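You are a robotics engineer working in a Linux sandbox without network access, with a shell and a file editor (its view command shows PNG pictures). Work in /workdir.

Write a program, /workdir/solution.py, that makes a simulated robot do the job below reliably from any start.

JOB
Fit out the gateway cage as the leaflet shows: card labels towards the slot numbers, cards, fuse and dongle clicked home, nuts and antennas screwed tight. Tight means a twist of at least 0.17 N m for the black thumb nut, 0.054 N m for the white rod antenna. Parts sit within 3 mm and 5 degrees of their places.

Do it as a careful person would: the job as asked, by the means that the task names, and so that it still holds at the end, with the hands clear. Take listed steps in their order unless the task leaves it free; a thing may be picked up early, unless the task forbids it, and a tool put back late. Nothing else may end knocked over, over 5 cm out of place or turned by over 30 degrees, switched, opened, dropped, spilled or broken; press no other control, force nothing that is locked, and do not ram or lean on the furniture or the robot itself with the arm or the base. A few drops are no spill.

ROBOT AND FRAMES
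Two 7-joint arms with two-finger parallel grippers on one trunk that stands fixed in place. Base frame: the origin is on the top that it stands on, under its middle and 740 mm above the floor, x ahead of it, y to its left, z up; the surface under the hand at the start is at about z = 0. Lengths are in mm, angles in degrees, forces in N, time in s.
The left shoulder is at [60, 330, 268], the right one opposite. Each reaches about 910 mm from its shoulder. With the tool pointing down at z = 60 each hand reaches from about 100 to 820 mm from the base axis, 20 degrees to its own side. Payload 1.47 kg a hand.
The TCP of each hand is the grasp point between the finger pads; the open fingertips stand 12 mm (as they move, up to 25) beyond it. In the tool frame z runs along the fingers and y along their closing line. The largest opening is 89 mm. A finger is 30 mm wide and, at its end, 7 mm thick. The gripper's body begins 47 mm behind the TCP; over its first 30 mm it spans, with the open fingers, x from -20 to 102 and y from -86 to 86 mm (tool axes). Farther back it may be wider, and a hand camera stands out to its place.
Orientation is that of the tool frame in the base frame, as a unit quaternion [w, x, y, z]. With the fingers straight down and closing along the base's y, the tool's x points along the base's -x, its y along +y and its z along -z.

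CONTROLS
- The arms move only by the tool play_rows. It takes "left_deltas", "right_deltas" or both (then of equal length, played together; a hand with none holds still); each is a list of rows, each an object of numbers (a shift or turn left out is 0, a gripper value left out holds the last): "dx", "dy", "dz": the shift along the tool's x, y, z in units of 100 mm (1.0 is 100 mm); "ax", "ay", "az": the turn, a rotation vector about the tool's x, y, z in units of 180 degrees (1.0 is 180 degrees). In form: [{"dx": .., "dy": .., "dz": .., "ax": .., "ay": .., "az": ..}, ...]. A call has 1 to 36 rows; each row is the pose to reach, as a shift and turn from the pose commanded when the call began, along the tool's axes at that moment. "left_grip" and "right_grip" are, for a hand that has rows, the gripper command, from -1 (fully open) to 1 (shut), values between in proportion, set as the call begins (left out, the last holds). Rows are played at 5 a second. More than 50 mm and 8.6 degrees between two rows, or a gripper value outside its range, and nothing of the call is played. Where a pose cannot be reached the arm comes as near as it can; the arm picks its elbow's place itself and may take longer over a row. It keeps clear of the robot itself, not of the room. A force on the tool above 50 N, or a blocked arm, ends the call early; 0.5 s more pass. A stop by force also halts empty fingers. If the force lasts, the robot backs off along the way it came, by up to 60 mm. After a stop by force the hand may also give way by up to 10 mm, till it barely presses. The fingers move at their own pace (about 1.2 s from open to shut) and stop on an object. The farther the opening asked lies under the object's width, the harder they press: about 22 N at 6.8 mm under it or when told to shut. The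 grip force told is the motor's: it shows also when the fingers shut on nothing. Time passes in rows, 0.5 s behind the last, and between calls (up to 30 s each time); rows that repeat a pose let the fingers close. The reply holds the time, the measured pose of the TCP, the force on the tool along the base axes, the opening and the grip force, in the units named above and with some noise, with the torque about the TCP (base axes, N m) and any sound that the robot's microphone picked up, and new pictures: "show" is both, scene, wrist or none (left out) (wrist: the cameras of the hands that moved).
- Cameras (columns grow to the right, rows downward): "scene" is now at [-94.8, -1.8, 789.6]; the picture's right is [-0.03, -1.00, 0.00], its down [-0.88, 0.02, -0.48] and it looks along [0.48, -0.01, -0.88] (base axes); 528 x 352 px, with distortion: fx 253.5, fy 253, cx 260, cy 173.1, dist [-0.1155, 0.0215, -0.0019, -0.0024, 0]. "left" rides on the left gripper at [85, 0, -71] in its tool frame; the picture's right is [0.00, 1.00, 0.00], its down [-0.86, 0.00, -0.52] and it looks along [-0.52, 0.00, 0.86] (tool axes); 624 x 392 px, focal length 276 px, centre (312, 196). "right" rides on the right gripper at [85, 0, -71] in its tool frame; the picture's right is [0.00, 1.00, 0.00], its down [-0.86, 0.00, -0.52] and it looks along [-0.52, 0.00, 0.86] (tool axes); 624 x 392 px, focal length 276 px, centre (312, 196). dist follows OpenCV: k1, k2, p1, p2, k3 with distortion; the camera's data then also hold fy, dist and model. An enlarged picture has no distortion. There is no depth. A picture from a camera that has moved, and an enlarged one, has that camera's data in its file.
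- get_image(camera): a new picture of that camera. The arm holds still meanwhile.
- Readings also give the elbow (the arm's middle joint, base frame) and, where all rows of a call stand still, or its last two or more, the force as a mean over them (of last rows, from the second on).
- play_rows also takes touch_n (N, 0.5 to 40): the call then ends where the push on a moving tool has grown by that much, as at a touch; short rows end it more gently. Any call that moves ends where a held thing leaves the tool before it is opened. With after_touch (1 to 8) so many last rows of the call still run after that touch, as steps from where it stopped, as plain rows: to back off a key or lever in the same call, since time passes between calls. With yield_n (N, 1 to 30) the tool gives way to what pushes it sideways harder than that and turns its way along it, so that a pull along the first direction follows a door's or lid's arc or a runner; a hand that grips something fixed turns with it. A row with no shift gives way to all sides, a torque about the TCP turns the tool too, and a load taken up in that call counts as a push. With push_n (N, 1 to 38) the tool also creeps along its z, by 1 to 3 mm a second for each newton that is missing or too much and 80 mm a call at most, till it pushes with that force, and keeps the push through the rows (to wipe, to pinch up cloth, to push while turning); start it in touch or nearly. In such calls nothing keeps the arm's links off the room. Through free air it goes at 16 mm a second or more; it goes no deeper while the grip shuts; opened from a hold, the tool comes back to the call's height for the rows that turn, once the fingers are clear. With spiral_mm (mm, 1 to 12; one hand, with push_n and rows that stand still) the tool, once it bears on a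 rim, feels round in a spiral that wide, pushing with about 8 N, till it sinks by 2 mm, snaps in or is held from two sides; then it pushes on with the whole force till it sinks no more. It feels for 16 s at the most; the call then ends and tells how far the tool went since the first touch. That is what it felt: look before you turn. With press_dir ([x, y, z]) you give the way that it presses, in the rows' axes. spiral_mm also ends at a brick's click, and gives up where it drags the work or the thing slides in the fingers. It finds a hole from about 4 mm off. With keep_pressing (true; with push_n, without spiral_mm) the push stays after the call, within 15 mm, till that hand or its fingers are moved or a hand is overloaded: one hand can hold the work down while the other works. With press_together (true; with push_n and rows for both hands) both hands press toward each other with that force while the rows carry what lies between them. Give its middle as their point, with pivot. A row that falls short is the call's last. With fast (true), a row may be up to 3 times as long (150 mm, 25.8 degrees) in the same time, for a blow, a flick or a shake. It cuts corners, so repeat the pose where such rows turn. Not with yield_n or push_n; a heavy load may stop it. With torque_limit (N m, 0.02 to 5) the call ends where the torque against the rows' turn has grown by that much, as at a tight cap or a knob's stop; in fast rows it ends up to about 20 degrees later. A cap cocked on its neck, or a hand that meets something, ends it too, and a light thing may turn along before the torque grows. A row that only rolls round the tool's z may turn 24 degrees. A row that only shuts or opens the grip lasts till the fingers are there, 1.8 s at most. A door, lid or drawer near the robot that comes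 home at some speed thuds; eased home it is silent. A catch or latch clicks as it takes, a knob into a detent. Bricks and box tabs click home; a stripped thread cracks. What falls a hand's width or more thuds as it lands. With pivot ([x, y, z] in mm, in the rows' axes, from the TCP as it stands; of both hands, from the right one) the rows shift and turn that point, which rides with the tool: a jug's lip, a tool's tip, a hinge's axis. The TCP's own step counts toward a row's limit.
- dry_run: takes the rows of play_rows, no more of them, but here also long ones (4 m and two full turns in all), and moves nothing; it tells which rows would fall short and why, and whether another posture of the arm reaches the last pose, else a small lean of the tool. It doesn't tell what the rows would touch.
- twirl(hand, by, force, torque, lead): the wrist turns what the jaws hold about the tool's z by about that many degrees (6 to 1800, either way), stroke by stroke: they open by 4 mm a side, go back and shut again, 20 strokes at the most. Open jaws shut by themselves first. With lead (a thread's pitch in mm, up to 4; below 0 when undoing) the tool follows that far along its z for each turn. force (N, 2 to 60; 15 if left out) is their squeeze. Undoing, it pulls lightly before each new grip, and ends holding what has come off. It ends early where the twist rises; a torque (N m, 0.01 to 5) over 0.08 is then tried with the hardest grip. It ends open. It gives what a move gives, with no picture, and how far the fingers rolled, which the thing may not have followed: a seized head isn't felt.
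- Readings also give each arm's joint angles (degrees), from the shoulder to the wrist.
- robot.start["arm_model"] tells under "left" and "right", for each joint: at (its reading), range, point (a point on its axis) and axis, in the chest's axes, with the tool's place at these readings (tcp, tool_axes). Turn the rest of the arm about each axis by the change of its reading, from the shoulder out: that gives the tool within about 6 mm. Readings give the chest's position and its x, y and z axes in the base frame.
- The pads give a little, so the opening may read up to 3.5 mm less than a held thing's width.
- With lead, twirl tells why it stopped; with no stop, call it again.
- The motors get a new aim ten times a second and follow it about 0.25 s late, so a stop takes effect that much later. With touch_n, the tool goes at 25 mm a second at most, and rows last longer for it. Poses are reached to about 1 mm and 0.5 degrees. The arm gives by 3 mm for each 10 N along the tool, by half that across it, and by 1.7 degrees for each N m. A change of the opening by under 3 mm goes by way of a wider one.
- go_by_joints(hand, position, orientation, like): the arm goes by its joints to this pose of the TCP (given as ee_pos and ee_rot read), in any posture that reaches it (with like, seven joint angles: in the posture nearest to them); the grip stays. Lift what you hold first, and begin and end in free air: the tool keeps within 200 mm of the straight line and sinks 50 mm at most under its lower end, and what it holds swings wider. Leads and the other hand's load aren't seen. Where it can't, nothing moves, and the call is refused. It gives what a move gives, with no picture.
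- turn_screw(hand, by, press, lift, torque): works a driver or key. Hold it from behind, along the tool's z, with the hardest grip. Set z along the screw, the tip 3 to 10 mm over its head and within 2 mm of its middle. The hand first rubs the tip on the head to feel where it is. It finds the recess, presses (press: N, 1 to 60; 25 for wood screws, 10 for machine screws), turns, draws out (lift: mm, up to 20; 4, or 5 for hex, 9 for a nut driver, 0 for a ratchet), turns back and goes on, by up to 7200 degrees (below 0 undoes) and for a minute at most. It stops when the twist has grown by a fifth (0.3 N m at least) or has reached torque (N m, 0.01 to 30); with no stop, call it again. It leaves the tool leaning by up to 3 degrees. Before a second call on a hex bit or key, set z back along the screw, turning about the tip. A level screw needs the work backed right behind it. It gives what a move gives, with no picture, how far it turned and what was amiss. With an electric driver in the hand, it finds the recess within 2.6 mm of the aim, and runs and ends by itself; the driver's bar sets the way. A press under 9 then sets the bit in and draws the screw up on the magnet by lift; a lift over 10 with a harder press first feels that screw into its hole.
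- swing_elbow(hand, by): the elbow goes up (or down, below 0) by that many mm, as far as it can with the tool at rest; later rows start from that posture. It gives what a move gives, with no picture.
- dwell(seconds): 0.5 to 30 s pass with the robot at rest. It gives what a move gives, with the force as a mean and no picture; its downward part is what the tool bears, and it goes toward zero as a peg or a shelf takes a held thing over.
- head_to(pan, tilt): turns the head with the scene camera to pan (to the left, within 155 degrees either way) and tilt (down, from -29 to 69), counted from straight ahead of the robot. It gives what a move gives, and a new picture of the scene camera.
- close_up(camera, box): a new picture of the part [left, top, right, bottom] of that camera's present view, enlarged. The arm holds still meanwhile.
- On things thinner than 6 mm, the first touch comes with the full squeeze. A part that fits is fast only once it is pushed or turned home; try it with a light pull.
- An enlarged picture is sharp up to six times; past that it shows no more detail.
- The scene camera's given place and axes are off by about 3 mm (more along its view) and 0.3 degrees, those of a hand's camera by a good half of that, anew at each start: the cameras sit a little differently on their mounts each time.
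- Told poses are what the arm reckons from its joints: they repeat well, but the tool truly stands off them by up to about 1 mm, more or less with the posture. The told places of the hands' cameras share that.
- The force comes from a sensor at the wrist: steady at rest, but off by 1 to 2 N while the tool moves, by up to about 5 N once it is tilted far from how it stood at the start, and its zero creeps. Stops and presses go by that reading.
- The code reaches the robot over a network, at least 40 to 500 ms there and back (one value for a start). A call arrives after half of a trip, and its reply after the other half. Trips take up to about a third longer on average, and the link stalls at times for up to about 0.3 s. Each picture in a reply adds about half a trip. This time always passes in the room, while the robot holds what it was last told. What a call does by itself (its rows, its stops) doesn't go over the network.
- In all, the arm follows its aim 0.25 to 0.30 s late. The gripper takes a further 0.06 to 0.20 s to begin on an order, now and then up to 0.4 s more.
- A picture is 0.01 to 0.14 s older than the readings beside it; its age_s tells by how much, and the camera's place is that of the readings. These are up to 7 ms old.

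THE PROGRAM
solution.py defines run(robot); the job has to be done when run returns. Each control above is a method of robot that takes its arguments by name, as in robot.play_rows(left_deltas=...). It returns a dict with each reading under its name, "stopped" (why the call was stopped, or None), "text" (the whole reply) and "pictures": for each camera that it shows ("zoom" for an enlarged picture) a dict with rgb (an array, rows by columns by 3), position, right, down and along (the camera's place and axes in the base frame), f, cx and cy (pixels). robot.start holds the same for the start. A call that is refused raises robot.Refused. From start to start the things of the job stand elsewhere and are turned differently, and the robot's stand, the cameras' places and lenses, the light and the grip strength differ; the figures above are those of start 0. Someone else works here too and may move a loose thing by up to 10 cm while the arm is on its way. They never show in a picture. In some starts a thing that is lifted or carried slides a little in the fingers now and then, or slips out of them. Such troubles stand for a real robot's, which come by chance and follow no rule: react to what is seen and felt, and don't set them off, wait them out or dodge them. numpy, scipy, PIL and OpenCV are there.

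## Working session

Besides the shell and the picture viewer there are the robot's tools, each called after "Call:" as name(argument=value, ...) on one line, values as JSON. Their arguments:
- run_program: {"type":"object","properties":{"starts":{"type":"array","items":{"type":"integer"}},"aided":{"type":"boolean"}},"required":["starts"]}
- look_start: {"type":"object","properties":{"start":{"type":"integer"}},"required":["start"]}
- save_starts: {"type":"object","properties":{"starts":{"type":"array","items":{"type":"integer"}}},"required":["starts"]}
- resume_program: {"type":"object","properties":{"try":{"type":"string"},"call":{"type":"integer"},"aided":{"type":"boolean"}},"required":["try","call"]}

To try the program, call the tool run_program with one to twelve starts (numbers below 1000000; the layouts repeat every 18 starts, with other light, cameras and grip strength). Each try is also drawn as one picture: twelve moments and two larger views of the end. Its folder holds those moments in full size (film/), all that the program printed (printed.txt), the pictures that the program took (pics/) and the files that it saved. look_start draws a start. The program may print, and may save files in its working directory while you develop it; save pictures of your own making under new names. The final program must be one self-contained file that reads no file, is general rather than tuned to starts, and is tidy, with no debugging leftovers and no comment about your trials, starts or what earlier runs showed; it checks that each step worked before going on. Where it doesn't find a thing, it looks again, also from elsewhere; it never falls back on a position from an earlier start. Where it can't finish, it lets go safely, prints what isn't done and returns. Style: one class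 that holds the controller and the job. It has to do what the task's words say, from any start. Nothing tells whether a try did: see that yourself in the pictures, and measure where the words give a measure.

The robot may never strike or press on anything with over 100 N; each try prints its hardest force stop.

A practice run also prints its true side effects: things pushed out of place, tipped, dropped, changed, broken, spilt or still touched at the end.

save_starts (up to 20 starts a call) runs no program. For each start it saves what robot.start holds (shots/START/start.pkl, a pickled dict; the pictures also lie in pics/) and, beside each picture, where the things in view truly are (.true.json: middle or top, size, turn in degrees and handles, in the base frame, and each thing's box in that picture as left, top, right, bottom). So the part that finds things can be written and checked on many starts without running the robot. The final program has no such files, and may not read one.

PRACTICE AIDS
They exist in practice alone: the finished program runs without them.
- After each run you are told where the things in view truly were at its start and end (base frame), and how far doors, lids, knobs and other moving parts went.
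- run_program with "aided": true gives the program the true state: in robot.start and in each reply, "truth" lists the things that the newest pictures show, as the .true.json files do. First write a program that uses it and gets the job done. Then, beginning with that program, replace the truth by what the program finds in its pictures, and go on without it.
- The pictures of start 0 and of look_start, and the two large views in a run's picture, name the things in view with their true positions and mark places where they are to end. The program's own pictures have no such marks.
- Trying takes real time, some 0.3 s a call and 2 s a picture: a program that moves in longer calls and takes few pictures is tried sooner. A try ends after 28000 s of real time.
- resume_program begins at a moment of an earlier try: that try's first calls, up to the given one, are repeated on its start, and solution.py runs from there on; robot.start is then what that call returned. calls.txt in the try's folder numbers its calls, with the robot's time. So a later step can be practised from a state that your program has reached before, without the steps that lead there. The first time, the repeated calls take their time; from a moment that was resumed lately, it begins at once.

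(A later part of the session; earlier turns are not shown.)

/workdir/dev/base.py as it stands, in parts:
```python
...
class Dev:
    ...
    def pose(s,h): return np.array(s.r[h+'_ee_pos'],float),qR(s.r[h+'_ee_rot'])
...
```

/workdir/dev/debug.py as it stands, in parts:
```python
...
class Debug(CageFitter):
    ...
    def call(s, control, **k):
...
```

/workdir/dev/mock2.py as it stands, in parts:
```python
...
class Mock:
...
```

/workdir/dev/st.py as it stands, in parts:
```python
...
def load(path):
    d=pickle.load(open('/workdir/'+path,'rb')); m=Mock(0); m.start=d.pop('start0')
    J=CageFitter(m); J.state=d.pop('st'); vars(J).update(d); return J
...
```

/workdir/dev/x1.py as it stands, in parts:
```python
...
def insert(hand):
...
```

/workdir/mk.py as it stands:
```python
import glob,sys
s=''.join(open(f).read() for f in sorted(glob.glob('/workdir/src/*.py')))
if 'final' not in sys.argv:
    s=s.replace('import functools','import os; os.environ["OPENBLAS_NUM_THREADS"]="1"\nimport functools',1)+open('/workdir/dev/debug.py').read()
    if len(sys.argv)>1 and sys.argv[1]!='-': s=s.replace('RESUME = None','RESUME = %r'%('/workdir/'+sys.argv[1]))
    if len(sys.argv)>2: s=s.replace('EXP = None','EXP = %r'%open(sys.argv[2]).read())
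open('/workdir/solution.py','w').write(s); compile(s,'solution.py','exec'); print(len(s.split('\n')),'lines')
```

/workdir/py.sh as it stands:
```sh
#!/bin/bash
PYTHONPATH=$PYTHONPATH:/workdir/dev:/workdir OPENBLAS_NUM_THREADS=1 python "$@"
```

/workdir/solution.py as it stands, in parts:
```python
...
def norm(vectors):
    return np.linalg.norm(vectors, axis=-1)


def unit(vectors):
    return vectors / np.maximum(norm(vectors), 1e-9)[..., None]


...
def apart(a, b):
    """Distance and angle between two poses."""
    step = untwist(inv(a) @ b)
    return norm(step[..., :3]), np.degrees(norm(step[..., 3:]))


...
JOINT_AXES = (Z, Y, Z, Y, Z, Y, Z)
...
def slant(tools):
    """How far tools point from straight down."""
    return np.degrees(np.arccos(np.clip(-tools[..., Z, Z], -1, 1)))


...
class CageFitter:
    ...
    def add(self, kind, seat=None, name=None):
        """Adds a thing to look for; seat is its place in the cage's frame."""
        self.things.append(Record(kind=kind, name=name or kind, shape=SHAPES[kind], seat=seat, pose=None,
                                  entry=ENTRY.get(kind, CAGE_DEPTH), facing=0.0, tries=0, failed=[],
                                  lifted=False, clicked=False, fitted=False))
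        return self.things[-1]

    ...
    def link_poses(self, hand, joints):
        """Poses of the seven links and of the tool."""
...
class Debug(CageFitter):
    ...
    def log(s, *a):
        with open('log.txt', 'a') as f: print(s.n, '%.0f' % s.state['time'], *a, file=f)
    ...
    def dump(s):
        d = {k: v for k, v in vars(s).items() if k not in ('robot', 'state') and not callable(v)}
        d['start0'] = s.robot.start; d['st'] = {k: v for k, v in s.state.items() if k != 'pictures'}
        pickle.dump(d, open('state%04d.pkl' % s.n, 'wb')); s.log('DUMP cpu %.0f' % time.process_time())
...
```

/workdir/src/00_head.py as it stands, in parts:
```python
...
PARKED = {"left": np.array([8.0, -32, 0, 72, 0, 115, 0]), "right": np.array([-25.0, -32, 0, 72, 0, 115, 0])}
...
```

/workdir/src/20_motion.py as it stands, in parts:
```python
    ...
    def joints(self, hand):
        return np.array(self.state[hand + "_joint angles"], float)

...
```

```bash
cd /workdir && cat lg.sh; cat src/09_grasps.py; W=190 ./lg.sh 029_start27 1290 1345 | grep -vE " \. (go_b|play)" 
```

```text
#!/bin/bash
# lg.sh RUN [from [to]] : compact log
awk -v a=${2:-0} -v b=${3:-99999} '($1+0>=a && $1+0<=b)' /workdir/runs/$1/log.txt | sed -E 's/ +/ /g; s/\[ /[/g; s/ \]/]/g; s/-?0\. /0 /g; s/\. ([0-9-])/ \1/g; s/-?0\.\]/0]/g; s/\[0 0 0 0 0 0\]//; s/ Tz -?0\.0[0-9]?//; s/\{\}//; s/ \| *$//; s/(left|right)_grip.: (-?[0-9]\.[0-9]{1,2})[0-9]*/g\2/; s/ \. play//' | tr -d "'" | cut -c1-${W:-230}


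# ---------------------------------------------------------------- ways to hold the things

def handhold(frame, width, half, cost=0.0, least=90.0):
    """Two opposite faces. The fingers close along the frame's y and best come along its z."""
    return Record(frame=frame, width=width, half=half, cost=cost, least=least)


def handholds(kind):
    above, beside = turn(X, 180), turn(Y, 90) @ turn(Z, 90)
    if kind in ROUND:
        middle, width, half = {"nut": (11.5, 23.7, 6.5), "fuse": (23, 14, 11), "antenna": (33, 12.6, 31)}[kind]
        return [handhold(shift(z=middle) @ above, width, (4, half), least=50)]
    if kind == "dongle":
        return [handhold(shift(z=27) @ turn(Z, 90) @ above, 9, (8, 17)), handhold(shift(z=27) @ above, 18, (4, 17), 8, 55)]
    if kind == "lock bar":
        return [handhold(shift(x, 0, 4.3) @ turn(X, roll), width, (15, half), 0.4 * abs(x), 150)
                for x in (-45, 0, 45) for roll, width, half in ((180, 14.2, 4.3), (90, 8.6, 7.1))]
    middle, width = (1.2, 2.4) if "card" in kind else (-33, 70.4) if kind == "fan" else (-34.2, 67.5)
    return [handhold(shift(z=11.5) @ above, 30, (4.5 if kind == "filter" else 6, 8.5), least=70),
            *[handhold(shift(0, 42 * end, middle) @ beside, width, (14, 4.6 if kind == "filter" else 11.5),
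                       20 * (end > 0 and "card" in kind)) for end in SIDES]]


def hands_at(tools, widths, spare, back=0.0):
    """Boxes of hands at tool poses, shut on the widths, opened by spare, and so drawn back."""
    widths, index = np.unique(np.broadcast_to(widths, len(tools)), return_inverse=True)
    opened = [hand_boxes(min(width + spare, WIDE_OPEN)) for width in widths]
    swept = [joined([finger_boxes(width)[::5], hand] + [moved(shift(z=-back), hand)] * (back > 0))
             for width, hand in zip(widths, opened)]
    return moved(tools, np.array(swept)[index])


@functools.cache
def grasps_of(kind):
    """The tool poses in a thing's frame whose pads cover enough of a handhold.

    Each has a width, a cost and a further cost as the grasp that fits the thing. A thin plate may
    be pinched askew: it settles between the pads as it is lifted. The grasps of a round thing
    repeat, turned about its axis, after the first distinct ones.
    """
    rows = []
    for hold in handholds(kind):
        angle, side, depth = (values.ravel() for values in np.meshgrid(
            np.arange(-180, 180, 15), (0, -4, 4, -8, 8, -13, 13, -19, 19, -26, 26), (5.5, 7, 8.5, 10, 12, 14, 17, 20)))
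        face = np.array([(x, 0, z) for x in spread(hold.half[0], 0.5) for z in spread(hold.half[1], 0.5)])
        local = placed(inv(turn(Y, angle) @ shift(side)), face)
        along = np.where(abs(local[..., X]) < 15, local[..., Z], 1e3)
        tips = along.min(1) - 0.25 + depth
        area = 0.25 * (along < np.minimum(tips, 99)[:, None]).sum(1)
        angle, side, depth, tips, area = (values[area >= hold.least] for values in (angle, side, depth, tips, area))
        pads, to_tcp = hold.frame @ turn(Y, angle) @ shift(side, 0, tips - 4), shift(z=4 - fingertip(hold.width))
        cost = hold.cost + 30 * hold.least / np.minimum(area, 2.6 * hold.least) + 0.2 * abs(side) + 0.05 * depth
        lean = np.where(hold.frame[Z, Z] < -0.9, abs(angle), 180)
        final = np.where(lean + abs(side) == 0 if kind in TIGHT else lean <= 45, 0.035 * lean ** 2, np.inf)
        for skew, flip in itertools.product((0, -12, 12, -22, 22) if hold.width < 5 else (0,), turn(Z, [0, 180])):
            poses = pads @ turn(X, skew) @ to_tcp @ flip
            free = gap(hands_at(poses, hold.width + 6 + abs(skew) / 3, 8 - abs(skew) / 3), SHAPES[kind].solid) > 1.3
            rows.append([values[free] for values in (poses, pads @ to_tcp @ flip, np.full(len(cost), hold.width),
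                                                     cost + 2.5 * abs(skew), final)])
    poses, settled, width, cost, final = map(np.concatenate, zip(*rows))
    spins = turn(Z, np.arange(0, 180, 15 if kind in ROUND else 180))[:, None]
    return Record(poses=np.vstack(spins @ poses), settled=np.vstack(spins @ settled), width=np.tile(width, len(spins)),
                  cost=np.tile(cost, len(spins)), final=final)


def one_grasp(grasps, index, spare):
    return Record(pose=grasps.poses[index], settled=grasps.settled[index], width=grasps.width[index],
                  opening=min(grasps.width[index] + spare, WIDE_OPEN))


def sharing_costs(grasps, index, pose, width):
    """How cramped some grasps are by another hand's grasp of the same thing; infinite where they clash."""
    cost = np.full(len(index), np.inf)
    across = grasps.poses[index, :3, Z] @ pose[:3, Z] < 0.55
    if across.any():
        room = gap(hands_at(grasps.poses[index[across]], grasps.width[index[across]], 10), hands_at(pose[None], width, 8)[0], 5)
        cost[across] = np.where(room > 1, (5 - room) ** 2, np.inf)
    return cost


def passing_costs(grasps, index, finals):
    """What it costs, from some grasps, for the other hand to take the thing in one of its final grasps."""
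    cost, finals = np.full(len(finals), np.inf), finals + grasps.cost
    order = np.argsort(finals)[:np.isfinite(finals).sum()]
    for k in order[np.unique(np.geomspace(1, len(order), 40).astype(int)) - 1] if len(order) else ():
        index = index[cost[index] > finals[k] + 5]
        cost[index] = np.minimum(cost[index], finals[k] + sharing_costs(grasps, index, grasps.poses[k], grasps.width[k]))
    return cost


def like_turns(kind, step=15):
    """The turns about its own z that leave a thing the same."""
    return turn(Z, np.arange(0, 360, step if kind in ROUND else 360 if "card" in kind else 180))


def slant(tools):
    """How far tools point from straight down."""
    return np.degrees(np.arccos(np.clip(-tools[..., Z, Z], -1, 1)))


def lowest_point(solid):
    return (solid[..., Z, 3] - dot(abs(solid[..., Z, :3]), solid[..., 4])).min(-1)


def middle_of(thing):
    return placed(thing.pose, thing.shape.centre[None])[0]


def levelled(pose):
    return shift(*pose[:2, 3]) @ turn(Z, np.degrees(np.arctan2(pose[Y, X] - pose[X, Y], pose[X, X] + pose[Y, Y])))
1290 2053 JUDGE nut 1 1 merit 0.82 score 0.90 n 111 at [288.5 -45.4 98.2] up 1.00 fc 0 moved [0.6 -0.7 0.1 -0.5 -0.3 0]
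1290 2053 SAY the nut 1 is fitted
1290 2053 DUMP cpu 242
1290 2053 PART nut 2
1298 2065 JUDGE nut 2 2 merit 0.66 score 0.69 n 236 at [274.1 -7.4 14.7] up 0.68 fc 0 moved [-0.9 -5.8 -1.9 -16.6 8.2 -134.6]
1298 2065 PICK nut 2 370 right cost 241 w 23.7 37.7 [-2.1 1.2 3.6] [0.8 -0.4 -0.5] [61.8 7 0 145.8 -27.7 29.3 -59.7]
1299 2072 r  {g0.15} @ [365.9 -65.5 196.7] F [0.6 -0.7 0.1] w 37.5 0.1
1301 2078 r [20 -3 87.1 0 0.1 0] {touch_n: 8} @ [256.9 1.8 70] F [1 -0.5 0.4] w 37.5 0.1
1303 2079 JUDGE nut 2 3 merit 0.73 score 0.75 n 348 at [274.2 -7.4 14.9] up 0.68 fc 0 moved [0 0.1 0.2 0.2 -0.1 0]
1303 2079 JUDGE nut 2 1 merit 0.80 score 0.88 n 113 at [274.7 -7.8 14.6] up 0.69 fc 0 moved [0.6 -0.4 0.3 -0.4 -0.8 0]
1304 2080 r [-0.7 -0.2 8 -0.2 -0.9 0] {touch_n: 8} @ [258.9 0.7 62.8] F [0.8 -0.2 -0.2] w 37.5 0.0
1305 2083 r [0 -0.3 27.3 0.2 0.1 0.4] {touch_n: 5} @ [265.6 -2.9 36.] F [1.1 -0.3 0.4] w 37.5 0.0
1306 2084 r [0.9 0.1 -0.5 0.1 0.1 -0.3]  @ [264.4 -2.1 36.2] F [1 -0.2 0.1] w 37.5 0.0
1307 2086 r  {g1.0} @ [264.3 -2.2 37.1] F [0.5 -0.7 0] w 22.3 25.0
1308 2088 r [-2.4 0.4 -9.7 0 0 0] {touch_n: 10} @ [264.3 -2.3 46.5] F [0.7 -0.7 0.1] w 22.3 25.0
1309 2090 r [-7.2 1.2 -29.7 0 0 0] {touch_n: 20} @ [264.1 -2.3 77.5] F [0.9 -0.6 0.2] w 22.3 24.4
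1310 2092 r [-20 3.1 -82.1 0 0 0]  @ [264.7 -1.9 162.3] F [0.4 -0.8 -0.3] w 22.3 25.0
1312 2093 HOLD nut 2 score 0.68 n 92 fc 0 [-0.1 -0.2 -0.3 0.1 -1 -1.8]
1312 2093 SAY the nut 2 has to be grasped anew
1314 2103 r [21.4 -0.3 112.5 0 0 0] {touch_n: 5} @ [527.5 133.7 47.4] F [0.9 -0.4 -0.1] w 22.3 24.7
1315 2106 r [5.1 0.3 24.5 0 0 0.1] {touch_n: 3} @ [527.6 133.5 33.7] F [0.3 -0.5 0.2] w 22.3 24.5 | row 12 (right hand): TOUCH 
1316 2107 r  {g0.28} @ [527.6 133.5 33.7] F [0.7 -0.2 -0.3] w 31.5 0.1
1317 2109 r [0 0 -35 0 0 0]  @ [534.2 132.3 67.8] F [0.3 -0.5 -0.1] w 31.5 0.1
1318 2110 r [-15.7 0.2 -82.3 0 0 0]  @ [534.1 133.4 151.4] F [0.8 -0.2 -0.4] w 31.5 0.1
1318 2110 DUMP cpu 250
1318 2110 PART nut 2
1326 2120 JUDGE nut 2 2 merit 0.85 score 0.89 n 248 at [518.9 134.6 12.2] up 0.66 fc 0 moved [-2.4 0.8 -0.8 2.1 0 0]
1326 2120 PICK nut 2 808 right cost 218 w 23.7 37.7 [4.1 -2.4 6.8] [0.6 -0.4 -0.7] [46.6 47.2 0 81.5 -4.8 49.4 50.9]
1328 2128 r  {g0.15} @ [262.1 -424.3 664.5] F [0.4 -0.5 0.2] w 37.5 0.0
1331 2138 r [-7.7 -3 94.3 0.3 -0.1 -0.2] {touch_n: 8} @ [512.2 136.6 65.4] F [0.5 -0.2 0.2] w 37.5 0.1
1333 2139 JUDGE nut 2 3 merit 0.83 score 0.85 n 366 at [518.9 134.6 12.4] up 0.66 fc 0 moved [0 0.1 0.1 -0.2 0.1 0]
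1333 2139 JUDGE nut 2 1 merit 0.77 score 0.84 n 118 at [518.4 134.2 11.6] up 0.66 fc 0 moved [1 -0.2 -0.1 -0.5 0 0]
1334 2140 r [0.7 1.7 7.7 0.3 0 -0.1] {touch_n: 8} @ [514 135.2 58.2] F [0.6 -0.4 0] w 37.5 0.0
1335 2142 r [-0.7 0.6 27.3 -0.1 -0.3 -0.1] {touch_n: 5} @ [514.8 134.2 30.1] F [0.9 -0.6 0.3] w 37.5 0.1
1336 2143 r [0.5 -0.2 -0.8 0 0.4 -0.1]  @ [514.5 134.4 31.3] F [0.4 0 0] w 37.5 0.1
1337 2145 r  {g1.0} @ [514.5 134.5 31.3] F [0.6 -0.6 0.2] w 22.3 25.6
1338 2147 r [0.7 0.1 -10 0 0 0] {touch_n: 10} @ [515.2 134.9 41.6] F [0.4 -0.5 -0.1] w 22.3 24.9
1339 2149 r [1.4 0.8 -29.7 0 -0.1 0] {touch_n: 20} @ [515 134.5 71.2] F [0.6 -0.2 0.1] w 22.3 24.6
1340 2151 r [6.4 1 -88.2 0 0 0]  @ [514.5 134 159.5] F [0.3 -0.7 -0.5] w 22.3 24.6
1342 2152 HOLD nut 2 score 0.80 n 89 fc 0 [0 -0.2 -0.1 0.2 -0.9 -1.3]
1342 2152 SAY the nut 2 has to be grasped anew
1344 2160 r [-8.5 0.1 115.2 0 0 0] {touch_n: 5} @ [513.4 133.3 43.9] F [0.6 -0.3 0.3] w 22.3 24.8
1345 2162 r [-1.9 -0.5 24.5 0 -0.1 0] {touch_n: 3} @ [513.1 133.7 31.2] F [0.9 -0.3 0.1] w 22.3 24.8 | row 11 (right hand): TOUCH 
```

```bash
cd /workdir && W=190 ./lg.sh 029_start29 815 1002 | grep -vE " \. (go_b|play)|REFUSED" | grep -E "nut|SAY" | head -40; W=190 ./lg.sh 029_start29 1120 1200 | grep -vE " \. (go_b|play)|REFUSED" | grep -E "nut|SAY" | head -20
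```

```text
822 1431 JUDGE nut 1 2 merit 0.89 score 0.93 n 217 at [74.2 146.5 8.5] up 1.00 fc 0 moved [0.3 -0.2 -0.1 -0.5 -0.8 0]
822 1431 PICK nut 1 607 right cost 234 w 23.7 37.7 [-2.4 8.8 11.6] [-0.1 0.5 -0.9] [77.8 23.1 0 124.3 46 43.9 52.5]
829 1454 JUDGE nut 1 3 merit 0.88 score 0.91 n 328 at [74.2 146.4 8.4] up 1.00 fc 0 moved [0 0 -0.1 0.2 -0.4 0]
829 1454 JUDGE nut 1 1 merit 0.84 score 0.92 n 110 at [74.1 146 8.4] up 1.00 fc 0 moved [-0.4 -0.2 -0.1 0 0 0]
838 1470 HOLD nut 1 score 0.94 n 96 fc 0 [0.1 -0.1 0.2 0.4 0.1 -0.5]
838 1470 SAY the nut 1 has to be grasped anew
845 1492 PART nut 1
851 1501 JUDGE nut 1 2 merit 0.77 score 0.80 n 238 at [494.1 -414.1 11.5] up 0.67 fc 0 moved [-1.9 -0.3 -0.3 3.6 -8.8 0]
851 1501 PICK nut 1 404 right cost 219 w 23.7 37.7 [-2.4 4.1 6.8] [-0.4 0.6 -0.7] [-11.9 18 0 129.6 4.8 37.1 -33.1]
856 1515 JUDGE nut 1 3 merit 0.79 score 0.82 n 323 at [494 -414.3 12.] up 0.67 fc 0 moved [0.3 -0.3 0.2 0 0 0]
856 1515 JUDGE nut 1 1 merit 0.82 score 0.94 n 85 at [494.1 -414.4 12.4] up 0.67 fc 0 moved [0.2 -0.2 0.4 -0.3 -0.1 0]
864 1529 HOLD nut 1 score 0.97 n 55 fc 0 [0 0 0.1 -0.1 -3.9 -0.5]
864 1529 SAY the nut 1 has to be grasped anew
870 1547 PART nut 1
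876 1554 JUDGE nut 1 2 merit 0.85 score 0.88 n 241 at [494.3 -418.7 10.7] up 0.67 fc 0 moved [-1 1.5 -0.9 -1.2 2.6 0]
876 1554 PICK nut 1 428 right cost 218 w 23.7 37.7 [-2.4 4.1 6.8] [-0.4 0.6 -0.7] [-12.1 17.4 0 131.1 2.8 34.5 -12.5]
881 1567 JUDGE nut 1 3 merit 0.83 score 0.86 n 326 at [494.3 -418.8 10.9] up 0.68 fc 0 moved [0 0 0.1 0.3 0.3 0]
881 1567 JUDGE nut 1 1 merit 0.78 score 0.91 n 85 at [494.5 -419 11.9] up 0.67 fc 0 moved [0.5 -0.5 0.8 -0.5 -0.5 0]
890 1582 HOLD nut 1 score 0.93 n 52 fc 0 [0 -0.3 -0.2 -0.1 -1.8 -1.]
890 1582 SAY the nut 1 has to be grasped anew
896 1599 PART nut 1
987 1757 JUDGE nut 1 2 merit 0.91 score 0.95 n 218 at [147.9 199.6 8.4] up 1.00 fc 0 moved [0.4 -0.1 -0.4 -0.1 -0.3 0]
987 1757 PICK nut 1 200 left cost 92 w 23.7 37.7 [0 0 6.] [0 0 -1.] [119.3 -7.4 -55 162.2 163.5 -23.5 72.8]
993 1773 JUDGE nut 1 3 merit 0.88 score 0.91 n 326 at [147.9 199.3 8.5] up 1.00 fc 0 moved [0.3 0.2 0.1 0.3 -0.2 0]
993 1773 JUDGE nut 1 1 merit 0.85 score 0.93 n 108 at [147.6 198.9 8.8] up 1.00 fc 0 moved [0.5 0 0.3 0.2 0.2 0]
1001 1788 HOLD nut 1 score 0.90 n 87 fc 0 [0 0 -0.2 -0.9 1 -0.1]
1122 2098 JUDGE nut 1 1 merit 0.84 score 0.91 n 110 at [129.6 -12.2 97.9] up 1.00 fc 0 moved [1.2 0.7 -0.2 0.4 0.8 0]
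1122 2098 SAY the nut 1 is fitted
1122 2098 PART nut 2
1130 2111 JUDGE nut 2 2 merit 0.81 score 0.85 n 233 at [494.4 -418.4 10.9] up 0.67 fc 0 moved [0.9 0 -0.4 1.5 -2.6 0]
1130 2111 PICK nut 2 429 right cost 217 w 23.7 37.7 [4.7 0 6.8] [0.7 0 -0.7] [-11.6 17.6 0 130.7 0.7 35.1 -11.]
1135 2125 JUDGE nut 2 3 merit 0.77 score 0.81 n 318 at [494.4 -418.2 11.1] up 0.68 fc 0 moved [0 0.1 0.1 -0.2 -1.1 0]
1135 2125 JUDGE nut 2 1 merit 0.79 score 0.95 n 84 at [494.3 -418 12.1] up 0.67 fc 0 moved [-0.9 0.2 0.7 -0.2 0.7 0]
1144 2141 HOLD nut 2 score 0.94 n 51 fc 0 [0 -0.2 -0.4 -0.1 -3.9 -0.7]
1144 2141 SAY the nut 2 has to be grasped anew
1150 2158 PART nut 2
1156 2164 JUDGE nut 2 2 merit 0.82 score 0.86 n 224 at [494.8 -417.3 10.6] up 0.66 fc 0 moved [1.5 -0.3 -1.1 0.3 0.6 0]
1156 2164 PICK nut 2 427 right cost 217 w 23.7 37.7 [4.7 0 6.8] [0.7 0 -0.7] [-11.1 17.8 0 130.2 -0.8 35.7 -10.4]
1161 2179 JUDGE nut 2 3 merit 0.82 score 0.86 n 309 at [494.8 -417.3 10.7] up 0.66 fc 0 moved [-0.1 0 0.1 -0.1 0 0]
1161 2179 JUDGE nut 2 1 merit 0.78 score 0.92 n 85 at [495.2 -417.2 11.6] up 0.66 fc 0 moved [-0.3 0.2 0.9 0.2 0.1 0]
1169 2193 HOLD nut 2 score 0.94 n 51 fc 0 [0 -0.4 -0.6 -0.1 -2 -0.8]
1169 2193 SAY the nut 2 has to be grasped anew
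1175 2210 PART nut 2
1181 2220 JUDGE nut 2 2 merit 0.84 score 0.87 n 250 at [494.4 -417.8 11.1] up 0.67 fc 0 moved [1 0.1 -0.2 1.2 0.1 0]
1181 2220 PICK nut 2 440 right cost 220 w 23.7 37.7 [4.7 0 6.8] [0.7 0 -0.7] [-11.4 17.4 0 130.9 0.3 34.9 -10.8]
1186 2235 JUDGE nut 2 3 merit 0.84 score 0.88 n 335 at [494.4 -417.8 11.3] up 0.67 fc 0 moved [-0.2 0.1 0.1 0.2 0.1 0]
```

```bash
cd /workdir && sed -n 868,874p runs/029_start18/calls.txt | cut -c1-400; ls runs/029_start18 | grep -v state; W=200 ./lg.sh 029_start18 850 872 | grep -v JUDGE;  W=200 ./lg.sh 029_start18 904 915 | grep -v JUDGE
```

```text
868 1624.3 s go_by_joints
869 1628.3 s go_by_joints
870 1630.3 s go_by_joints
871 1632.7 s go_by_joints
872 1638.0 s play_rows
873 1640.5 s play_rows
874 1641.8 s play_rows
calls.txt
dbg
ev
film
film.png
log.txt
pics
printed.txt
solution.py
851 1578 . go_b l [23 -8 0 131 7 90 -141.]  @ [294.7 195.7 198.5] F [-0.5 0 0] w 31.2 0.1
852 1580 . go_b l [-18 6 -1 138 24 95 -145.]  @ [276.2 297.1 142.5] F [-0.6 -0.4 0.2] w 31.2 0.1
854 1581 PICK nut 2 40 left cost 85 w 23.7 37.7 [0 0 6.] [0 0 -1.] [99.5 -7.6 -42 163 164.6 -22 -70.3]
855 1585 l  {g0.15} @ [276.4 296.7 142.5] F [-0.6 -0.4 0.2] w 37.2 0.1
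856 1588 . go_b l [31 -19 -6 120 62 54 -108.]  @ [451.6 3.4 464.2] F [-0.4 -0.4 0.2] w 37.2 0.0
857 1591 . go_b l [81 -31 -20 156 166 -53 -70]  @ [162.7 208.8 159.2] F [-0.4 -0.3 0.1] w 37.2 0.2
858 1596 l [-1.2 -1.9 94 0.2 0 0.1] {touch_n: 8} @ [162.8 207.6 65.8] F [-0.5 -0.3 0.4] w 37.2 0.1
861 1599 l [-0.2 -0.2 8.5 0.7 0.5 0] {touch_n: 8} @ [162.6 207.4 57.1] F [-0.3 -0.3 0.3] w 37.2 0.0
862 1602 l [0.2 0 26.8 -0.1 0.1 -0.1] {touch_n: 5} @ [163.6 207.5 30.8] F [-0.5 -0.4 0.4] w 37.2 0.0
863 1602 l [-0.3 -0.1 0.5 0 0.1 -0.1]  @ [163.5 207.3 30.9] F [-0.5 -0.3 0.3] w 37.2 0.0
864 1604 l  {g1.0} @ [163.5 207.2 30.4] F [-0.5 -0.3 0.2] w 23.6 27.8
865 1606 l [0.2 0.1 -10 0 0 0] {touch_n: 10} @ [163.3 207.6 40.1] F [-0.5 0 -0.1] w 23.6 28.5
866 1608 l [0.6 0.9 -30.3 0 0 0] {touch_n: 20} @ [163.6 207.2 70.6] F [-0.5 -0.1 -0.1] w 23.6 28.1
867 1610 l [1.9 1.2 -85.1 0 0 0]  @ [163.7 206.5 155.6] F [-0.6 0.1 0] w 23.6 28.1
869 1612 HOLD nut 2 score 0.93 n 83 fc 0 [0 -0.6 -0.5 0.7 0.3 0]
870 1612 REFUSED go_by_joints [69 -8 -10 127 83 6 -39.] it found no way there; nothing moved
871 1614 . go_b l [78 -27 -19 147 148 -38 -62.]  @ [288.1 131.7 195.] F [-0.7 -0.1 -0.1] w 23.6 27.8
872 1615 . go_b l [72 -20 -15 138 124 -19 -54.]  @ [394.9 26.2 281.] F [-0.5 -0.3 0.3] w 23.6 28.1
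904 1624 . go_b l [68 -15 -11 132 107 -5 -33.]  @ [419.5 -52.3 340.5] F [-1.2 -0.1 -0.4] w 23.6 28.2 Tz 0.12
905 1624 REFUSED go_by_joints [66 20 0 104 -1 56 126.] it found no way there; nothing moved
905 1624 SAY there is no way to the seat of the nut 2
906 1624 REFUSED go_by_joints [76 -3 -21 131 61 37 -67.] it found no way there; nothing moved
907 1624 REFUSED go_by_joints [47 -15 -3 103 32 61 -45.] it found no way there; nothing moved
908 1624 REFUSED go_by_joints [63 -5 -30 134 68 22 -55.] it found no way there; nothing moved
909 1624 REFUSED go_by_joints [52 -13 -4 108 39 52 -49.] it found no way there; nothing moved
910 1624 REFUSED go_by_joints [51 12 -12 115 54 54 -72.] it found no way there; nothing moved
911 1628 . go_b l [66 -13 -9 126 85 10 -42.]  @ [397.3 -128.8 399.] F [-0.6 -0.5 0.2] w 23.6 28.2
912 1630 . go_b l [55 0 -14 121 50 20 -62.]  @ [504.3 -78.5 317.6] F [-0.6 -0.4 0.3] w 23.6 28.0
913 1633 . go_b l [71 10 7 118 -2 53 -116.]  @ [162.8 -152.3 154.7] F [-0.3 -0.1 0.2] w 23.6 28.1
914 1638 l [0 -1.4 114.7 0 0 0] {touch_n: 5} @ [162.6 -152.9 40] F [-0.7 -0.1 0.5] w 23.6 27.8
915 1640 l [-0.1 0.3 25 0.1 -0.1 0.1] {touch_n: 3} @ [162.9 -152.6 30.2] F [-0.4 -0.4 0.3] w 23.6 27.8 | row 9 (left hand): TOUCH 
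```

```bash
cd /workdir && sed -n 100,191p src/00_head.py
```

```text
def grown(solid, margin):
    return solid + np.reshape(margin, (-1, 1)) * [0, 0, 0, 0, 1]


def joined(solids):
    return np.concatenate(list(solids) or [boxes()], -3)


def gap(many, fixed, reach=30.0):
    """Clearance, capped at reach, between each set of boxes in many and the fixed boxes."""
    fixed = np.broadcast_to(fixed, (len(many),) + fixed.shape[-3:])
    wide_a, wide_b = (dot(abs(s[..., :3]), s[..., None, :, 4]) for s in (many, fixed))
    near = True
    for axis in (X, Y, Z):
        offset = abs(many[:, :, None, axis, 3] - fixed[:, None, :, axis, 3])
        near = near & (offset < wide_a[:, :, None, axis] + wide_b[:, None, :, axis] + reach)
    which, i, j = np.nonzero(near)
    a, b = many[which, i], fixed[which, j]
    relative = np.swapaxes(a[..., :3], 1, 2) @ np.concatenate([b[..., :3], b[..., 3:4] - a[..., 3:4]], -1)
    r, t, half_a, half_b = relative[..., :3], relative[..., 3], a[..., 4], b[..., 4]
    size, nxt, prv = abs(r), [1, 2, 0], [2, 0, 1]
    faces_a = abs(t) - half_a - dot(size, half_b[:, None])
    faces_b = abs((t[:, None] @ r)[:, 0]) - half_b - (half_a[:, None] @ size)[:, 0]
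    edges = (abs(t[:, prv, None] * r[:, nxt] - t[:, nxt, None] * r[:, prv])
             - half_a[:, nxt, None] * size[:, prv] - half_a[:, prv, None] * size[:, nxt]
             - half_b[:, None, nxt] * size[..., prv] - half_b[:, None, prv] * size[..., nxt])
    edges = np.where(size < 0.999, edges / np.sqrt(np.maximum(1 - r * r, 1e-6)), -np.inf)
    out = np.full(len(many), float(reach))
    np.minimum.at(out, which, np.concatenate([faces_a, faces_b, edges.reshape(-1, 9)], 1).max(1))
    return out


def free_share(eye, points, solid):
    """The share of the way from the eye to each of the points that lies before the first box."""
    axes = np.swapaxes(solid[..., :3], 1, 2)
    start = dot(axes, (eye - solid[..., 3])[:, None]).T.astype(np.float32)
    half = solid[..., 4].T.astype(np.float32)
    rays = (points - eye).astype(np.float32)
    enter, leave = 0.0, 1.0
    for axis in (X, Y, Z):
        pace = 1 / (rays @ axes[:, axis].T.astype(np.float32) + np.float32(1e-12))
        middle, spread = -start[axis] * pace, half[axis] * abs(pace)
        enter, leave = np.maximum(enter, middle - spread), np.minimum(leave, middle + spread)
    return np.where(enter < leave, enter, 1).min(-1, initial=1)


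def hidden(eye, points, solid):
    return free_share(eye, points, solid) < 1


# ---------------------------------------------------------------- the robot's own shape

JOINT_AXES = (Z, Y, Z, Y, Z, Y, Z)
JOINT_OFFSETS = np.array([[0, 0, 0], [0, 0, 0], [0, 0, 293], [52.5, 0, 0],
                          [-77.5, 0, 342.5], [0, 0, 0], [-76, 0, 97]])
FLANGE_TO_TCP = shift(z=149.8) @ turn(Z, 180)
RIGHT_LINKS = (boxes((-50, 50, -52, 118, -60, 50)),
               boxes((-48, 48, -46, 118, 0, 155), (-48, 48, -46, 46, 155, 225)),
               boxes((-48, 100, -48, 70, -75, 48)),
               boxes((-100, 45, -102, 48, -45, 60), (-120, -20, -102, 48, 60, 155), (-122, -33, -45, 45, 155, 230)),
               boxes((-42, 42, -86, 46, -120, 42)),
               boxes((-116, 40, -45, 55, -45, 45), (-116, -36, -40, 40, 45, 97)))
LINKS = {"right": RIGHT_LINKS,
         "left": [moved(shift(y=-2 * link[:, Y, 3]), link[:, None])[:, 0] for link in RIGHT_LINKS]}
COLUMN = boxes((-50, 50, -50, 50, -268, -60), (-62, 62, -62, 62, -268, -255), (-125, -50, -35, 35, -268, -200))
MAST = boxes((-130, 30, -40, 40, 0, 900), (-52, 52, -52, 52, 0, 90), (-40, 76, -28, 28, 80, 115))
PARKED = {"left": np.array([8.0, -32, 0, 72, 0, 115, 0]), "right": np.array([-25.0, -32, 0, 72, 0, 115, 0])}
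HAND_CAMERA = shift(85, 0, -71) @ turn(Y, -31.15) @ turn(Z, 90)
WIDE_OPEN, EMPTY = 89.0, 0.8
CLUTTER = boxes((-100, 900, -1200, 1200, 0, 105))
CRUISE = 125.0


def fingertip(opening):
    """How far the fingertips stand beyond the TCP; the fingers swing on 55 mm links."""
    return np.sqrt(55.0 ** 2 - (opening / 2 - 9) ** 2) - 30.5


def finger_boxes(opening):
    y, tip = opening / 2, fingertip(opening)
    one = boxes((-15.5, 15.5, y, y + 7, tip - 42, tip), (-9, 9, y + 7, y + 14, tip - 42, tip - 9),
                (-16, 16, y + 2, y + 20, tip - 66, tip - 39), (-10, 10, y + 18, y + 34, -80, tip - 45),
                (-10, 10, y + 30, min(53 + 0.43 * opening, 87), -80, tip - 52 - 0.1 * opening))
    return joined([one, moved(turn(Z, 180), one)])


def hand_boxes(opening):
    return joined([finger_boxes(opening),
                   boxes((-27, 27, -53, 53, -80, -47), (-38, 38, -52, 52, -150, -80),
                         (-62, -35, -22, 22, -122, -79), (70, 112, -15, 15, -101, -63),
                         (35, 90, -8, 8, -130, -85))])
```

```bash
cd /workdir && cat > dev/t17.py <<'E'
import sys,glob,re,pickle
sys.path.insert(0,'/workdir')
from solution import *
from mock2 import Mock
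J=CageFitter(Mock(0))
D=[]
for f in sorted(glob.glob('runs/*/log.txt')):
    q={'l':None,'r':None}; last='l'
    L=open(f).read().split('\n')
    for i,l in enumerate(L):
        m=re.match(r'(\d+) (\d+)\s+\. (go_b|play|twir|swin) (l|r) \[([^\]]*)\]',l)
        if m:
            h=last=m[4]
            if m[3]=='go_b':
                g=np.array(m[5].split(),float)
                if q[h] is not None: D.append((f,int(m[1]),h,q[h],g,0))
                q[h]=g
            elif m[3]=='play' and abs(np.array(m[5].split(),float)).max()<1: pass
            else: q[h]=None
        m=re.match(r'(\d+) (\d+) REFUSED go_by_joints \[([^\]]*)\]',l)
        if m and q[last] is not None:
            nx=next((re.match(r'\d+ \d+\s+\. go_b (l|r)',x)[1] for x in L[i:] if ' . go_b' in x),last)
            if nx==last: D.append((f,int(m[1]),last,q[last],np.array(m[3].split(),float),1))
R=[];seen=set()
for f,n,h,a,b,r in D:
    k=(h,tuple(a),tuple(b))
    if k in seen: continue
    seen.add(k)
    hand='left' if h=='l' else 'right'
    Q=np.linspace(a,b,60); P=J.link_poses(hand,Q)[-1]; p=P[:,:3,3]
    d=unit(p[-1]-p[0]); t=np.clip((p-p[0])@d,0,norm(p[-1]-p[0])); dev=norm(p-p[0]-t[:,None]*d).max()
    sink=min(p[0,2],p[-1,2])-p[:,2].min()
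    R.append((f[5:-8],n,h,a,b,r,dev,sink,slant(P).max(),slant(P)[0],slant(P)[-1]))
pickle.dump(R,open('data/gbj.pkl','wb'))
cross=np.array([x[3][5]*x[4][5]<0 for x in R]); ref=np.array([x[5] for x in R])>0
print(len(R),'cross',cross.sum(),'ref',(cross&ref).sum(),'nocross ref',(~cross&ref).sum())
np.set_printoptions(precision=0)
for c in (1,0):
  for x in [x for x in R if x[5] and (x[3][5]*x[4][5]<0)==c][::4]: print(c,x[0],x[1],x[2],x[3].astype(int),x[4].astype(int),'dev %.0f sink %.0f slant %.0f %.0f %.0f'%x[6:])
print()
for x in [x for x in R if not x[5] and (x[3][5]*x[4][5]<0)][::6]: print(x[0],x[1],x[2],x[3].astype(int),x[4].astype(int),'dev %.0f sink %.0f slant %.0f %.0f %.0f'%x[6:])
E
./py.sh dev/t17.py | sed -E 's/ +/ /g'
```

```text
7997 cross 242 ref 129 nocross ref 26
1 021_start13 257 l [ 14 -22 6 99 -33 54 -22] [ 61 19 -20 144 -18 -50 -107] dev 119 sink 0 slant 66 59 66
1 021_start9 353 r [ 41 12 18 132 22 -16 -4] [ 39 -9 8 126 4 42 64] dev 8 sink 0 slant 51 51 21
1 029_start18 878 l [ 72 -20 -15 138 124 -19 -54] [ 65 20 0 103 0 58 -70] dev 162 sink 0 slant 61 51 1
1 029_start18 885 l [ 72 -20 -15 138 124 -19 -54] [ 66 20 0 103 -1 57 -144] dev 161 sink 0 slant 61 51 1
1 029_start18 892 l [ 72 -20 -15 138 124 -19 -54] [ 79 21 -15 103 7 58 -59] dev 159 sink 0 slant 60 51 1
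1 029_start18 899 l [ 72 -20 -15 138 124 -19 -54] [ 66 20 0 104 -1 56 126] dev 160 sink 0 slant 60 51 1
1 029_start18 906 l [ 68 -15 -11 132 107 -5 -33] [ 76 -3 -21 131 61 37 -67] dev 40 sink 0 slant 61 61 45
1 029_start18 910 l [ 68 -15 -11 132 107 -5 -33] [ 51 12 -12 115 54 54 -72] dev 63 sink 0 slant 62 61 41
1 029_start23 471 r [-120 -24 30 149 -141 -49 146] [-37 -11 13 124 -48 12 100] dev 97 sink 0 slant 64 19 60
1 029_start23 477 r [ -89 -20 23 138 -107 -24 122] [-15 -16 10 128 -34 19 95] dev 83 sink 0 slant 65 53 53
1 029_start23 483 r [ -89 -20 23 138 -107 -24 122] [-14 -15 10 130 -34 16 83] dev 82 sink 0 slant 64 53 53
1 029_start23 487 r [ -89 -20 23 138 -107 -24 122] [-40 0 13 123 -34 20 17] dev 73 sink 0 slant 61 53 41
1 029_start27 185 r [ -77 -37 18 142 -149 -50 114] [-17 -29 5 115 -45 48 18] dev 58 sink 0 slant 86 29 63
1 029_start27 190 r [ -77 -37 18 142 -149 -50 114] [-27 -28 26 133 -45 28 7] dev 69 sink 0 slant 73 29 60
1 029_start27 199 r [-41 -28 20 122 -58 14 52] [-10 -19 53 94 72 -17 88] dev 86 sink 0 slant 106 79 106
1 029_start27 335 r [ 35 11 13 125 19 -7 -2] [ 34 -14 4 133 5 45 83] dev 3 sink 0 slant 51 51 16
1 029_start27 810 l [ 115 16 -92 126 -101 -28 37] [ 91 0 -30 99 -22 57 91] dev 113 sink 0 slant 60 46 31
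1 029_start27 817 l [105 15 -82 121 -95 -15 39] [ 86 -2 -40 101 -51 46 39] dev 47 sink 0 slant 64 54 55
1 029_start27 822 l [105 15 -82 121 -95 -15 39] [ 70 9 -36 108 -47 30 66] dev 21 sink 0 slant 59 54 50
1 029_start27 830 l [105 15 -82 121 -95 -15 39] [ 50 3 -9 101 -13 30 79] dev 50 sink 0 slant 60 54 47
1 029_start27 838 l [105 15 -82 121 -95 -15 39] [ 64 8 -18 92 -68 48 46] dev 45 sink 0 slant 70 54 69
1 029_start27 929 r [ 34 9 10 124 14 -3 -1] [ 33 -29 0 145 -1 64 124] dev 7 sink 0 slant 50 50 1
1 029_start29 373 r [ 85 -34 -31 156 124 -19 -99] [ 7 -19 -7 111 44 77 -54] dev 115 sink 0 slant 76 41 47
1 029_start29 380 r [ 74 -34 -29 146 113 -4 -93] [ 25 -18 -12 139 68 55 -86] dev 56 sink 0 slant 70 63 59
1 029_start29 1008 l [ 92 -45 -13 148 110 -16 83] [ 78 -28 -5 141 41 32 55] dev 69 sink 0 slant 73 69 47
1 029_start29 1015 l [ 92 -45 -13 148 110 -16 83] [ 79 -34 -7 140 60 21 41] dev 34 sink 0 slant 75 69 66
1 029_start29 1020 l [ 92 -45 -13 148 110 -16 83] [ 66 -35 -3 131 60 30 61] dev 22 sink 0 slant 80 69 71
1 029_start29 1024 l [ 92 -45 -13 148 110 -16 83] [ 90 -27 -14 144 34 31 50] dev 71 sink 0 slant 72 69 42
1 029_start29 1031 l [ 92 -45 -13 148 110 -16 83] [ 44 -34 -4 106 36 65 45] dev 64 sink 0 slant 88 69 57
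1 029_start29 1038 l [ 92 -45 -13 148 110 -16 83] [ 55 -29 -8 140 69 11 60] dev 26 sink 0 slant 73 69 66
1 029_start29 1042 l [ 92 -45 -13 148 110 -16 83] [ 34 -19 -6 137 45 24 48] dev 67 sink 0 slant 72 69 48
1 029_start34 1025 r [ 31 -37 -17 125 60 34 -67] [106 -32 -42 144 156 -62 -71] dev 133 sink 0 slant 86 80 1
1 029_start34 1032 r [ 49 -32 -21 126 99 5 -75] [ 105 -32 -42 144 156 -62 -132] dev 94 sink 0 slant 86 86 1
0 021_start11 338 l [ 28 -17 7 93 7 86 78] [ 65 5 15 126 16 41 114] dev 75 sink 0 slant 19 19 15
0 021_start11 346 l [ 41 -8 14 107 12 67 79] [ 45 6 35 126 14 41 116] dev 25 sink 0 slant 17 17 15
0 021_start15 312 l [ 33 -2 -17 132 84 -38 -82] [ 32 -5 -12 119 62 -2 -67] dev 23 sink 0 slant 67 62 67
0 029_start18 474 l [ 33 -20 2 94 2 91 4] [ 78 -1 0 129 4 52 -20] dev 68 sink 0 slant 15 15 3
0 029_start27 197 r [-48 -32 21 136 -92 -4 56] [-31 -11 75 132 67 -31 104] dev 95 sink 0 slant 80 74 73
0 029_start29 341 l [ 30 -16 9 95 8 84 39] [ 65 5 15 125 16 42 114] dev 63 sink 0 slant 18 18 15
0 029_start29 350 l [ 41 0 15 103 3 78 -37] [ 59 12 15 113 3 66 -62] dev 13 sink 0 slant 12 3 12

015_start0 9 l [ -9 35 81 82 -65 9 1] [ 17 52 54 54 -16 -3 0] dev 22 sink 0 slant 92 84 92
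015_start0 39 l [ 7 -6 16 98 -34 48 0] [-16 12 67 126 -81 -52 0] dev 166 sink 6 slant 81 51 81
015_start0 73 l [ 72 15 -48 84 -70 21 28] [ 102 32 -115 116 -1 -74 50] dev 36 sink 35 slant 141 83 141
015_start0 136 r [ 59 27 -12 62 31 -15 2] [ 85 -14 -67 119 -113 77 1] dev 115 sink 3 slant 105 105 93
017_start0 15 r [-42 -39 -13 147 67 18 -93] [ -15 -38 -31 157 158 -59 -119] dev 108 sink 0 slant 70 68 0
018_start0 744 l [ 28 -28 21 146 -136 -59 85] [ 52 -35 3 137 -54 32 -30] dev 121 sink 0 slant 72 28 62
018_start0 1014 l [ 28 -28 21 146 -137 -60 85] [ 44 -34 6 142 -74 10 -5] dev 85 sink 0 slant 71 28 70
018_start3 951 r [-110 -19 5 134 -63 32 122] [-121 -24 20 151 -157 -47 123] dev 133 sink 0 slant 63 56 11
020_start2 695 r [ -8 -8 6 115 11 51 53] [ 50 24 19 136 20 -46 104] dev 130 sink 0 slant 64 24 64
020_start6 480 r [ 25 -14 -7 112 -7 48 -40] [ 48 4 -10 126 -14 -4 -90] dev 34 sink 0 slant 54 34 54
020_start9 175 r [-83 -23 6 139 -67 32 134] [ -82 -29 16 153 -124 -22 127] dev 74 sink 0 slant 62 57 42
021_start13 260 l [ 25 -9 1 113 -26 22 -50] [ 46 6 -11 130 -22 -17 -81] dev 19 sink 0 slant 60 57 60
021_start15 317 l [ 37 1 -9 121 61 -6 -76] [ 55 16 3 111 23 34 -79] dev 66 sink 0 slant 61 61 25
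021_start9 1253 r [-25 -6 8 128 -48 27 -70] [ -39 -4 16 147 -139 -54 -30] dev 102 sink 0 slant 51 43 32
028_start0 280 r [-23 -32 -1 72 -1 115 -59] [ 16 -8 -1 135 28 -1 -19] dev 115 sink 0 slant 54 25 54
029_start23 265 r [-80 -16 11 124 -92 4 5] [ -69 -7 -5 120 -108 -13 -2] dev 4 sink 0 slant 72 72 64
029_start27 169 r [ -42 -20 20 144 -113 42 143] [ -82 -32 21 157 -166 -55 130] dev 74 sink 6 slant 82 82 1
029_start27 618 l [ 73 15 -52 99 -87 -3 16] [ 26 -21 -13 72 -31 58 20] dev 121 sink 0 slant 82 72 74
029_start29 382 r [ 74 -34 -29 146 113 -4 -93] [ 48 -30 -21 134 85 27 -78] dev 11 sink 0 slant 79 63 79
```

```bash
cd /workdir && cat > dev/t18.py <<'E'
import sys,pickle
sys.path.insert(0,'/workdir')
from solution import *
from mock2 import Mock
J=CageFitter(Mock(0))
R=pickle.load(open('data/gbj.pkl','rb'))
def jac(hand,Q):
    P=J.link_poses(hand,Q); t=P[-1][:,:3,3]
    return np.stack([np.hstack([np.cross(P[i][:,:3,a],t-P[i][:,:3,3])/1000,P[i][:,:3,a]*.3]) for i,a in enumerate(JOINT_AXES)],-1)
F=[];Yv=[]
for x in R:
    a,b=x[3:5]
    if a[5]*b[5]>=0: continue
    hand='left' if x[2]=='l' else 'right'
    Q=np.linspace(a,b,80); s=np.linalg.svd(jac(hand,Q),compute_uv=False)[:,-1]
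    c=a+(b-a)*a[5]/(a[5]-b[5]); P=J.link_poses(hand,Q)[-1]
    F.append([s.min(),*abs(c),*abs(b-a),a[5],b[5],*x[6:],*apart(P[0],P[-1]),P[0,2,3],P[-1,2,3],abs(a[4]),abs(b[4]),int(x[0][:3])]); Yv.append(x[5])
F=np.array(F);Yv=np.array(Yv)
names=['smin']+['c%d'%i for i in range(1,8)]+['d%d'%i for i in range(1,8)]+'a6 b6 dev sink slm sl0 sl1 dist ang z0 z1 a5 b5 run'.split()
from scipy.stats import mannwhitneyu
for n,f in zip(names,F.T): print(n,'%.2f'%(mannwhitneyu(f[Yv==1],f[Yv==0])[0]/(Yv.sum()*(1-Yv).sum())),end='; ')
print()
for lo,hi in ((-200,-40),(-40,-25),(-25,-12),(-12,0),(0,12),(12,25),(25,40),(40,200)):
    print((lo,hi),*['%2d/%2d'%(Yv[m].sum(),m.sum()) for l2,h2 in ((0,12),(12,25),(25,40),(40,60),(60,200)) for m in [(F[:,15]>=lo)&(F[:,15]<hi)&(abs(F[:,16])>=l2)&(abs(F[:,16])<h2)]])
print(J.arms['left'].limits)
E
./py.sh dev/t18.py
```

```text
smin 0.39; c1 0.80; c2 0.61; c3 0.56; c4 0.59; c5 0.64; c6 0.50; c7 0.62; d1 0.56; d2 0.52; d3 0.51; d4 0.48; d5 0.59; d6 0.29; d7 0.59; a6 0.24; b6 0.74; dev 0.42; sink 0.36; slm 0.50; sl0 0.61; sl1 0.42; dist 0.34; ang 0.45; z0 0.47; z1 0.59; a5 0.78; b5 0.41; run 0.87; 
(-200, -40)  0/ 4  4/ 8  2/ 9  1/ 3  0/ 1
(-40, -25)  0/ 0  2/ 2  3/ 3  2/ 3  1/ 3
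(-25, -12)  5/ 6 20/20 20/22 27/27 12/15
(-12, 0)  0/ 1  1/ 4  1/ 4  6/12  6/10
(0, 12)  0/ 1  1/ 2  1/ 2  2/ 3  5/ 6
(12, 25)  0/ 0  1/ 3  0/ 0  3/ 8  0/ 4
(25, 40)  0/ 1  0/ 1  0/ 2  0/14  1/ 4
(40, 200)  0/ 3  0/ 6  0/ 4  2/19  0/ 2
[[-175.  175.]
 [-116.  118.]
 [-175.  175.]
 [  -3.  181.]
 [-175.  175.]
 [ -95.  178.]
 [-175.  175.]]
```

```bash
cd /workdir
cat > dev/x5.py <<'E'
out=[]
def go(h,q):
    q=np.array(q,float); pose=s.link_poses(h,q)[-1]; x,y,z,w=Rotation.from_matrix(pose[:3,:3]).as_quat().tolist()
    t=s.state['time']
    try: s.call("go_by_joints",hand=h,position=pose[:3,3].tolist(),orientation=[w,x,y,z],like=q.tolist()); return True
    except s.robot.Refused as e: s.log('WHY',str(e)); return False
def pieces(h,q,step=12):
    a=s.joints(h)
    return [int(go(h,p)) for p in np.linspace(a,q,int(abs(a-q).max()/step)+2)[1:]]
go('right',PARKED['right']); go('left',PARKED['left'])
for a,b in (([72,-20,-15,138,124,-19,-54],[61,-13,-9,121,79,17,-37]),([92,-45,-13,148,110,-16,83],[66,-35,-3,131,60,30,61]),([105,15,-82,121,-95,-15,39],[70,9,-36,108,-47,30,66])):
    a,b=np.array(a,float),np.array(b,float)
    def home():
        if abs(s.joints('left')-a).max()>3:
            r=go('left',a) or pieces('left',a); s.log('RES  back',r,s.joints('left')-a)
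    for mask in ('1111111','0000010','0000100','0000110','1111001','1111011','1111101','0000111'):
        home(); q=a+(b-a)*[int(c) for c in mask]; r=go('left',q); s.log('RES',mask,r,(s.joints('left')-q) if r else '')
    home(); s.log('RES pieces',pieces('left',b))
    s.log('RES park',go('left',PARKED['left']))
E
python mk.py - dev/x5.py
```

```text
2034 lines
```

Call:
run_program(starts=[18], aided=true)

```text
start 18: the program ran to its end; ended at 132 s after 69 calls; force stops 0; side effects: none; picture: runs/030_start18/film.png
truly, at the start (base frame, mm): gateway cage middle [336.0, -60.0, 51.0], turned -90.0 degrees; white dust filter middle [408.0, -421.0, 48.0], turned -90.0 degrees; fan cassette middle [397.0, -336.0, 48.0], turned -36.0 degrees; lock bar middle [264.0, 224.0, 16.0], turned -90.0 degrees; red supply card middle [408.0, 185.0, 48.0], turned -90.0 degrees; green input card middle [206.0, -186.0, 12.0], turned 167.0 degrees; yellow radio card middle [488.0, 351.0, 49.0], turned 133.0 degrees; black logic card middle [429.0, -201.0, 38.0], turned -89.0 degrees; green input card middle [359.0, 130.0, 48.0], turned -72.0 degrees; blue network card middle [485.0, 60.0, 12.0], turned -25.0 degrees; orange radio card middle [408.0, 225.0, 48.0], turned -90.0 degrees; black thumb nut middle [189.0, -47.0, 9.0], turned -115.0 degrees; black thumb nut middle [163.0, 207.0, 9.0], turned 164.0 degrees; brown fuse carrier middle [486.0, -75.0, 17.0], turned -39.0 degrees; purple licence dongle middle [286.0, -370.0, 26.0], turned -90.0 degrees; white rod antenna middle [286.0, -265.0, 36.0], turned -90.0 degrees
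truly, at the end (base frame, mm): gateway cage middle [336.0, -60.0, 51.0], turned -90.0 degrees; white dust filter middle [408.0, -421.0, 48.0], turned -90.0 degrees; fan cassette middle [397.0, -336.0, 48.0], turned -36.0 degrees; lock bar middle [264.0, 224.0, 16.0], turned -90.0 degrees; red supply card middle [408.0, 185.0, 48.0], turned -90.0 degrees; green input card middle [206.0, -186.0, 12.0], turned 167.0 degrees; yellow radio card middle [488.0, 351.0, 49.0], turned 133.0 degrees; black logic card middle [429.0, -201.0, 38.0], turned -89.0 degrees; green input card middle [359.0, 130.0, 48.0], turned -72.0 degrees; blue network card middle [485.0, 60.0, 12.0], turned -25.0 degrees; orange radio card middle [408.0, 225.0, 48.0], turned -90.0 degrees; black thumb nut middle [189.0, -47.0, 9.0], turned -115.0 degrees; black thumb nut middle [163.0, 207.0, 9.0], turned 164.0 degrees; brown fuse carrier middle [486.0, -75.0, 17.0], turned -39.0 degrees; purple licence dongle middle [286.0, -370.0, 26.0], turned -90.0 degrees; white rod antenna middle [286.0, -265.0, 36.0], turned -90.0 degrees
```

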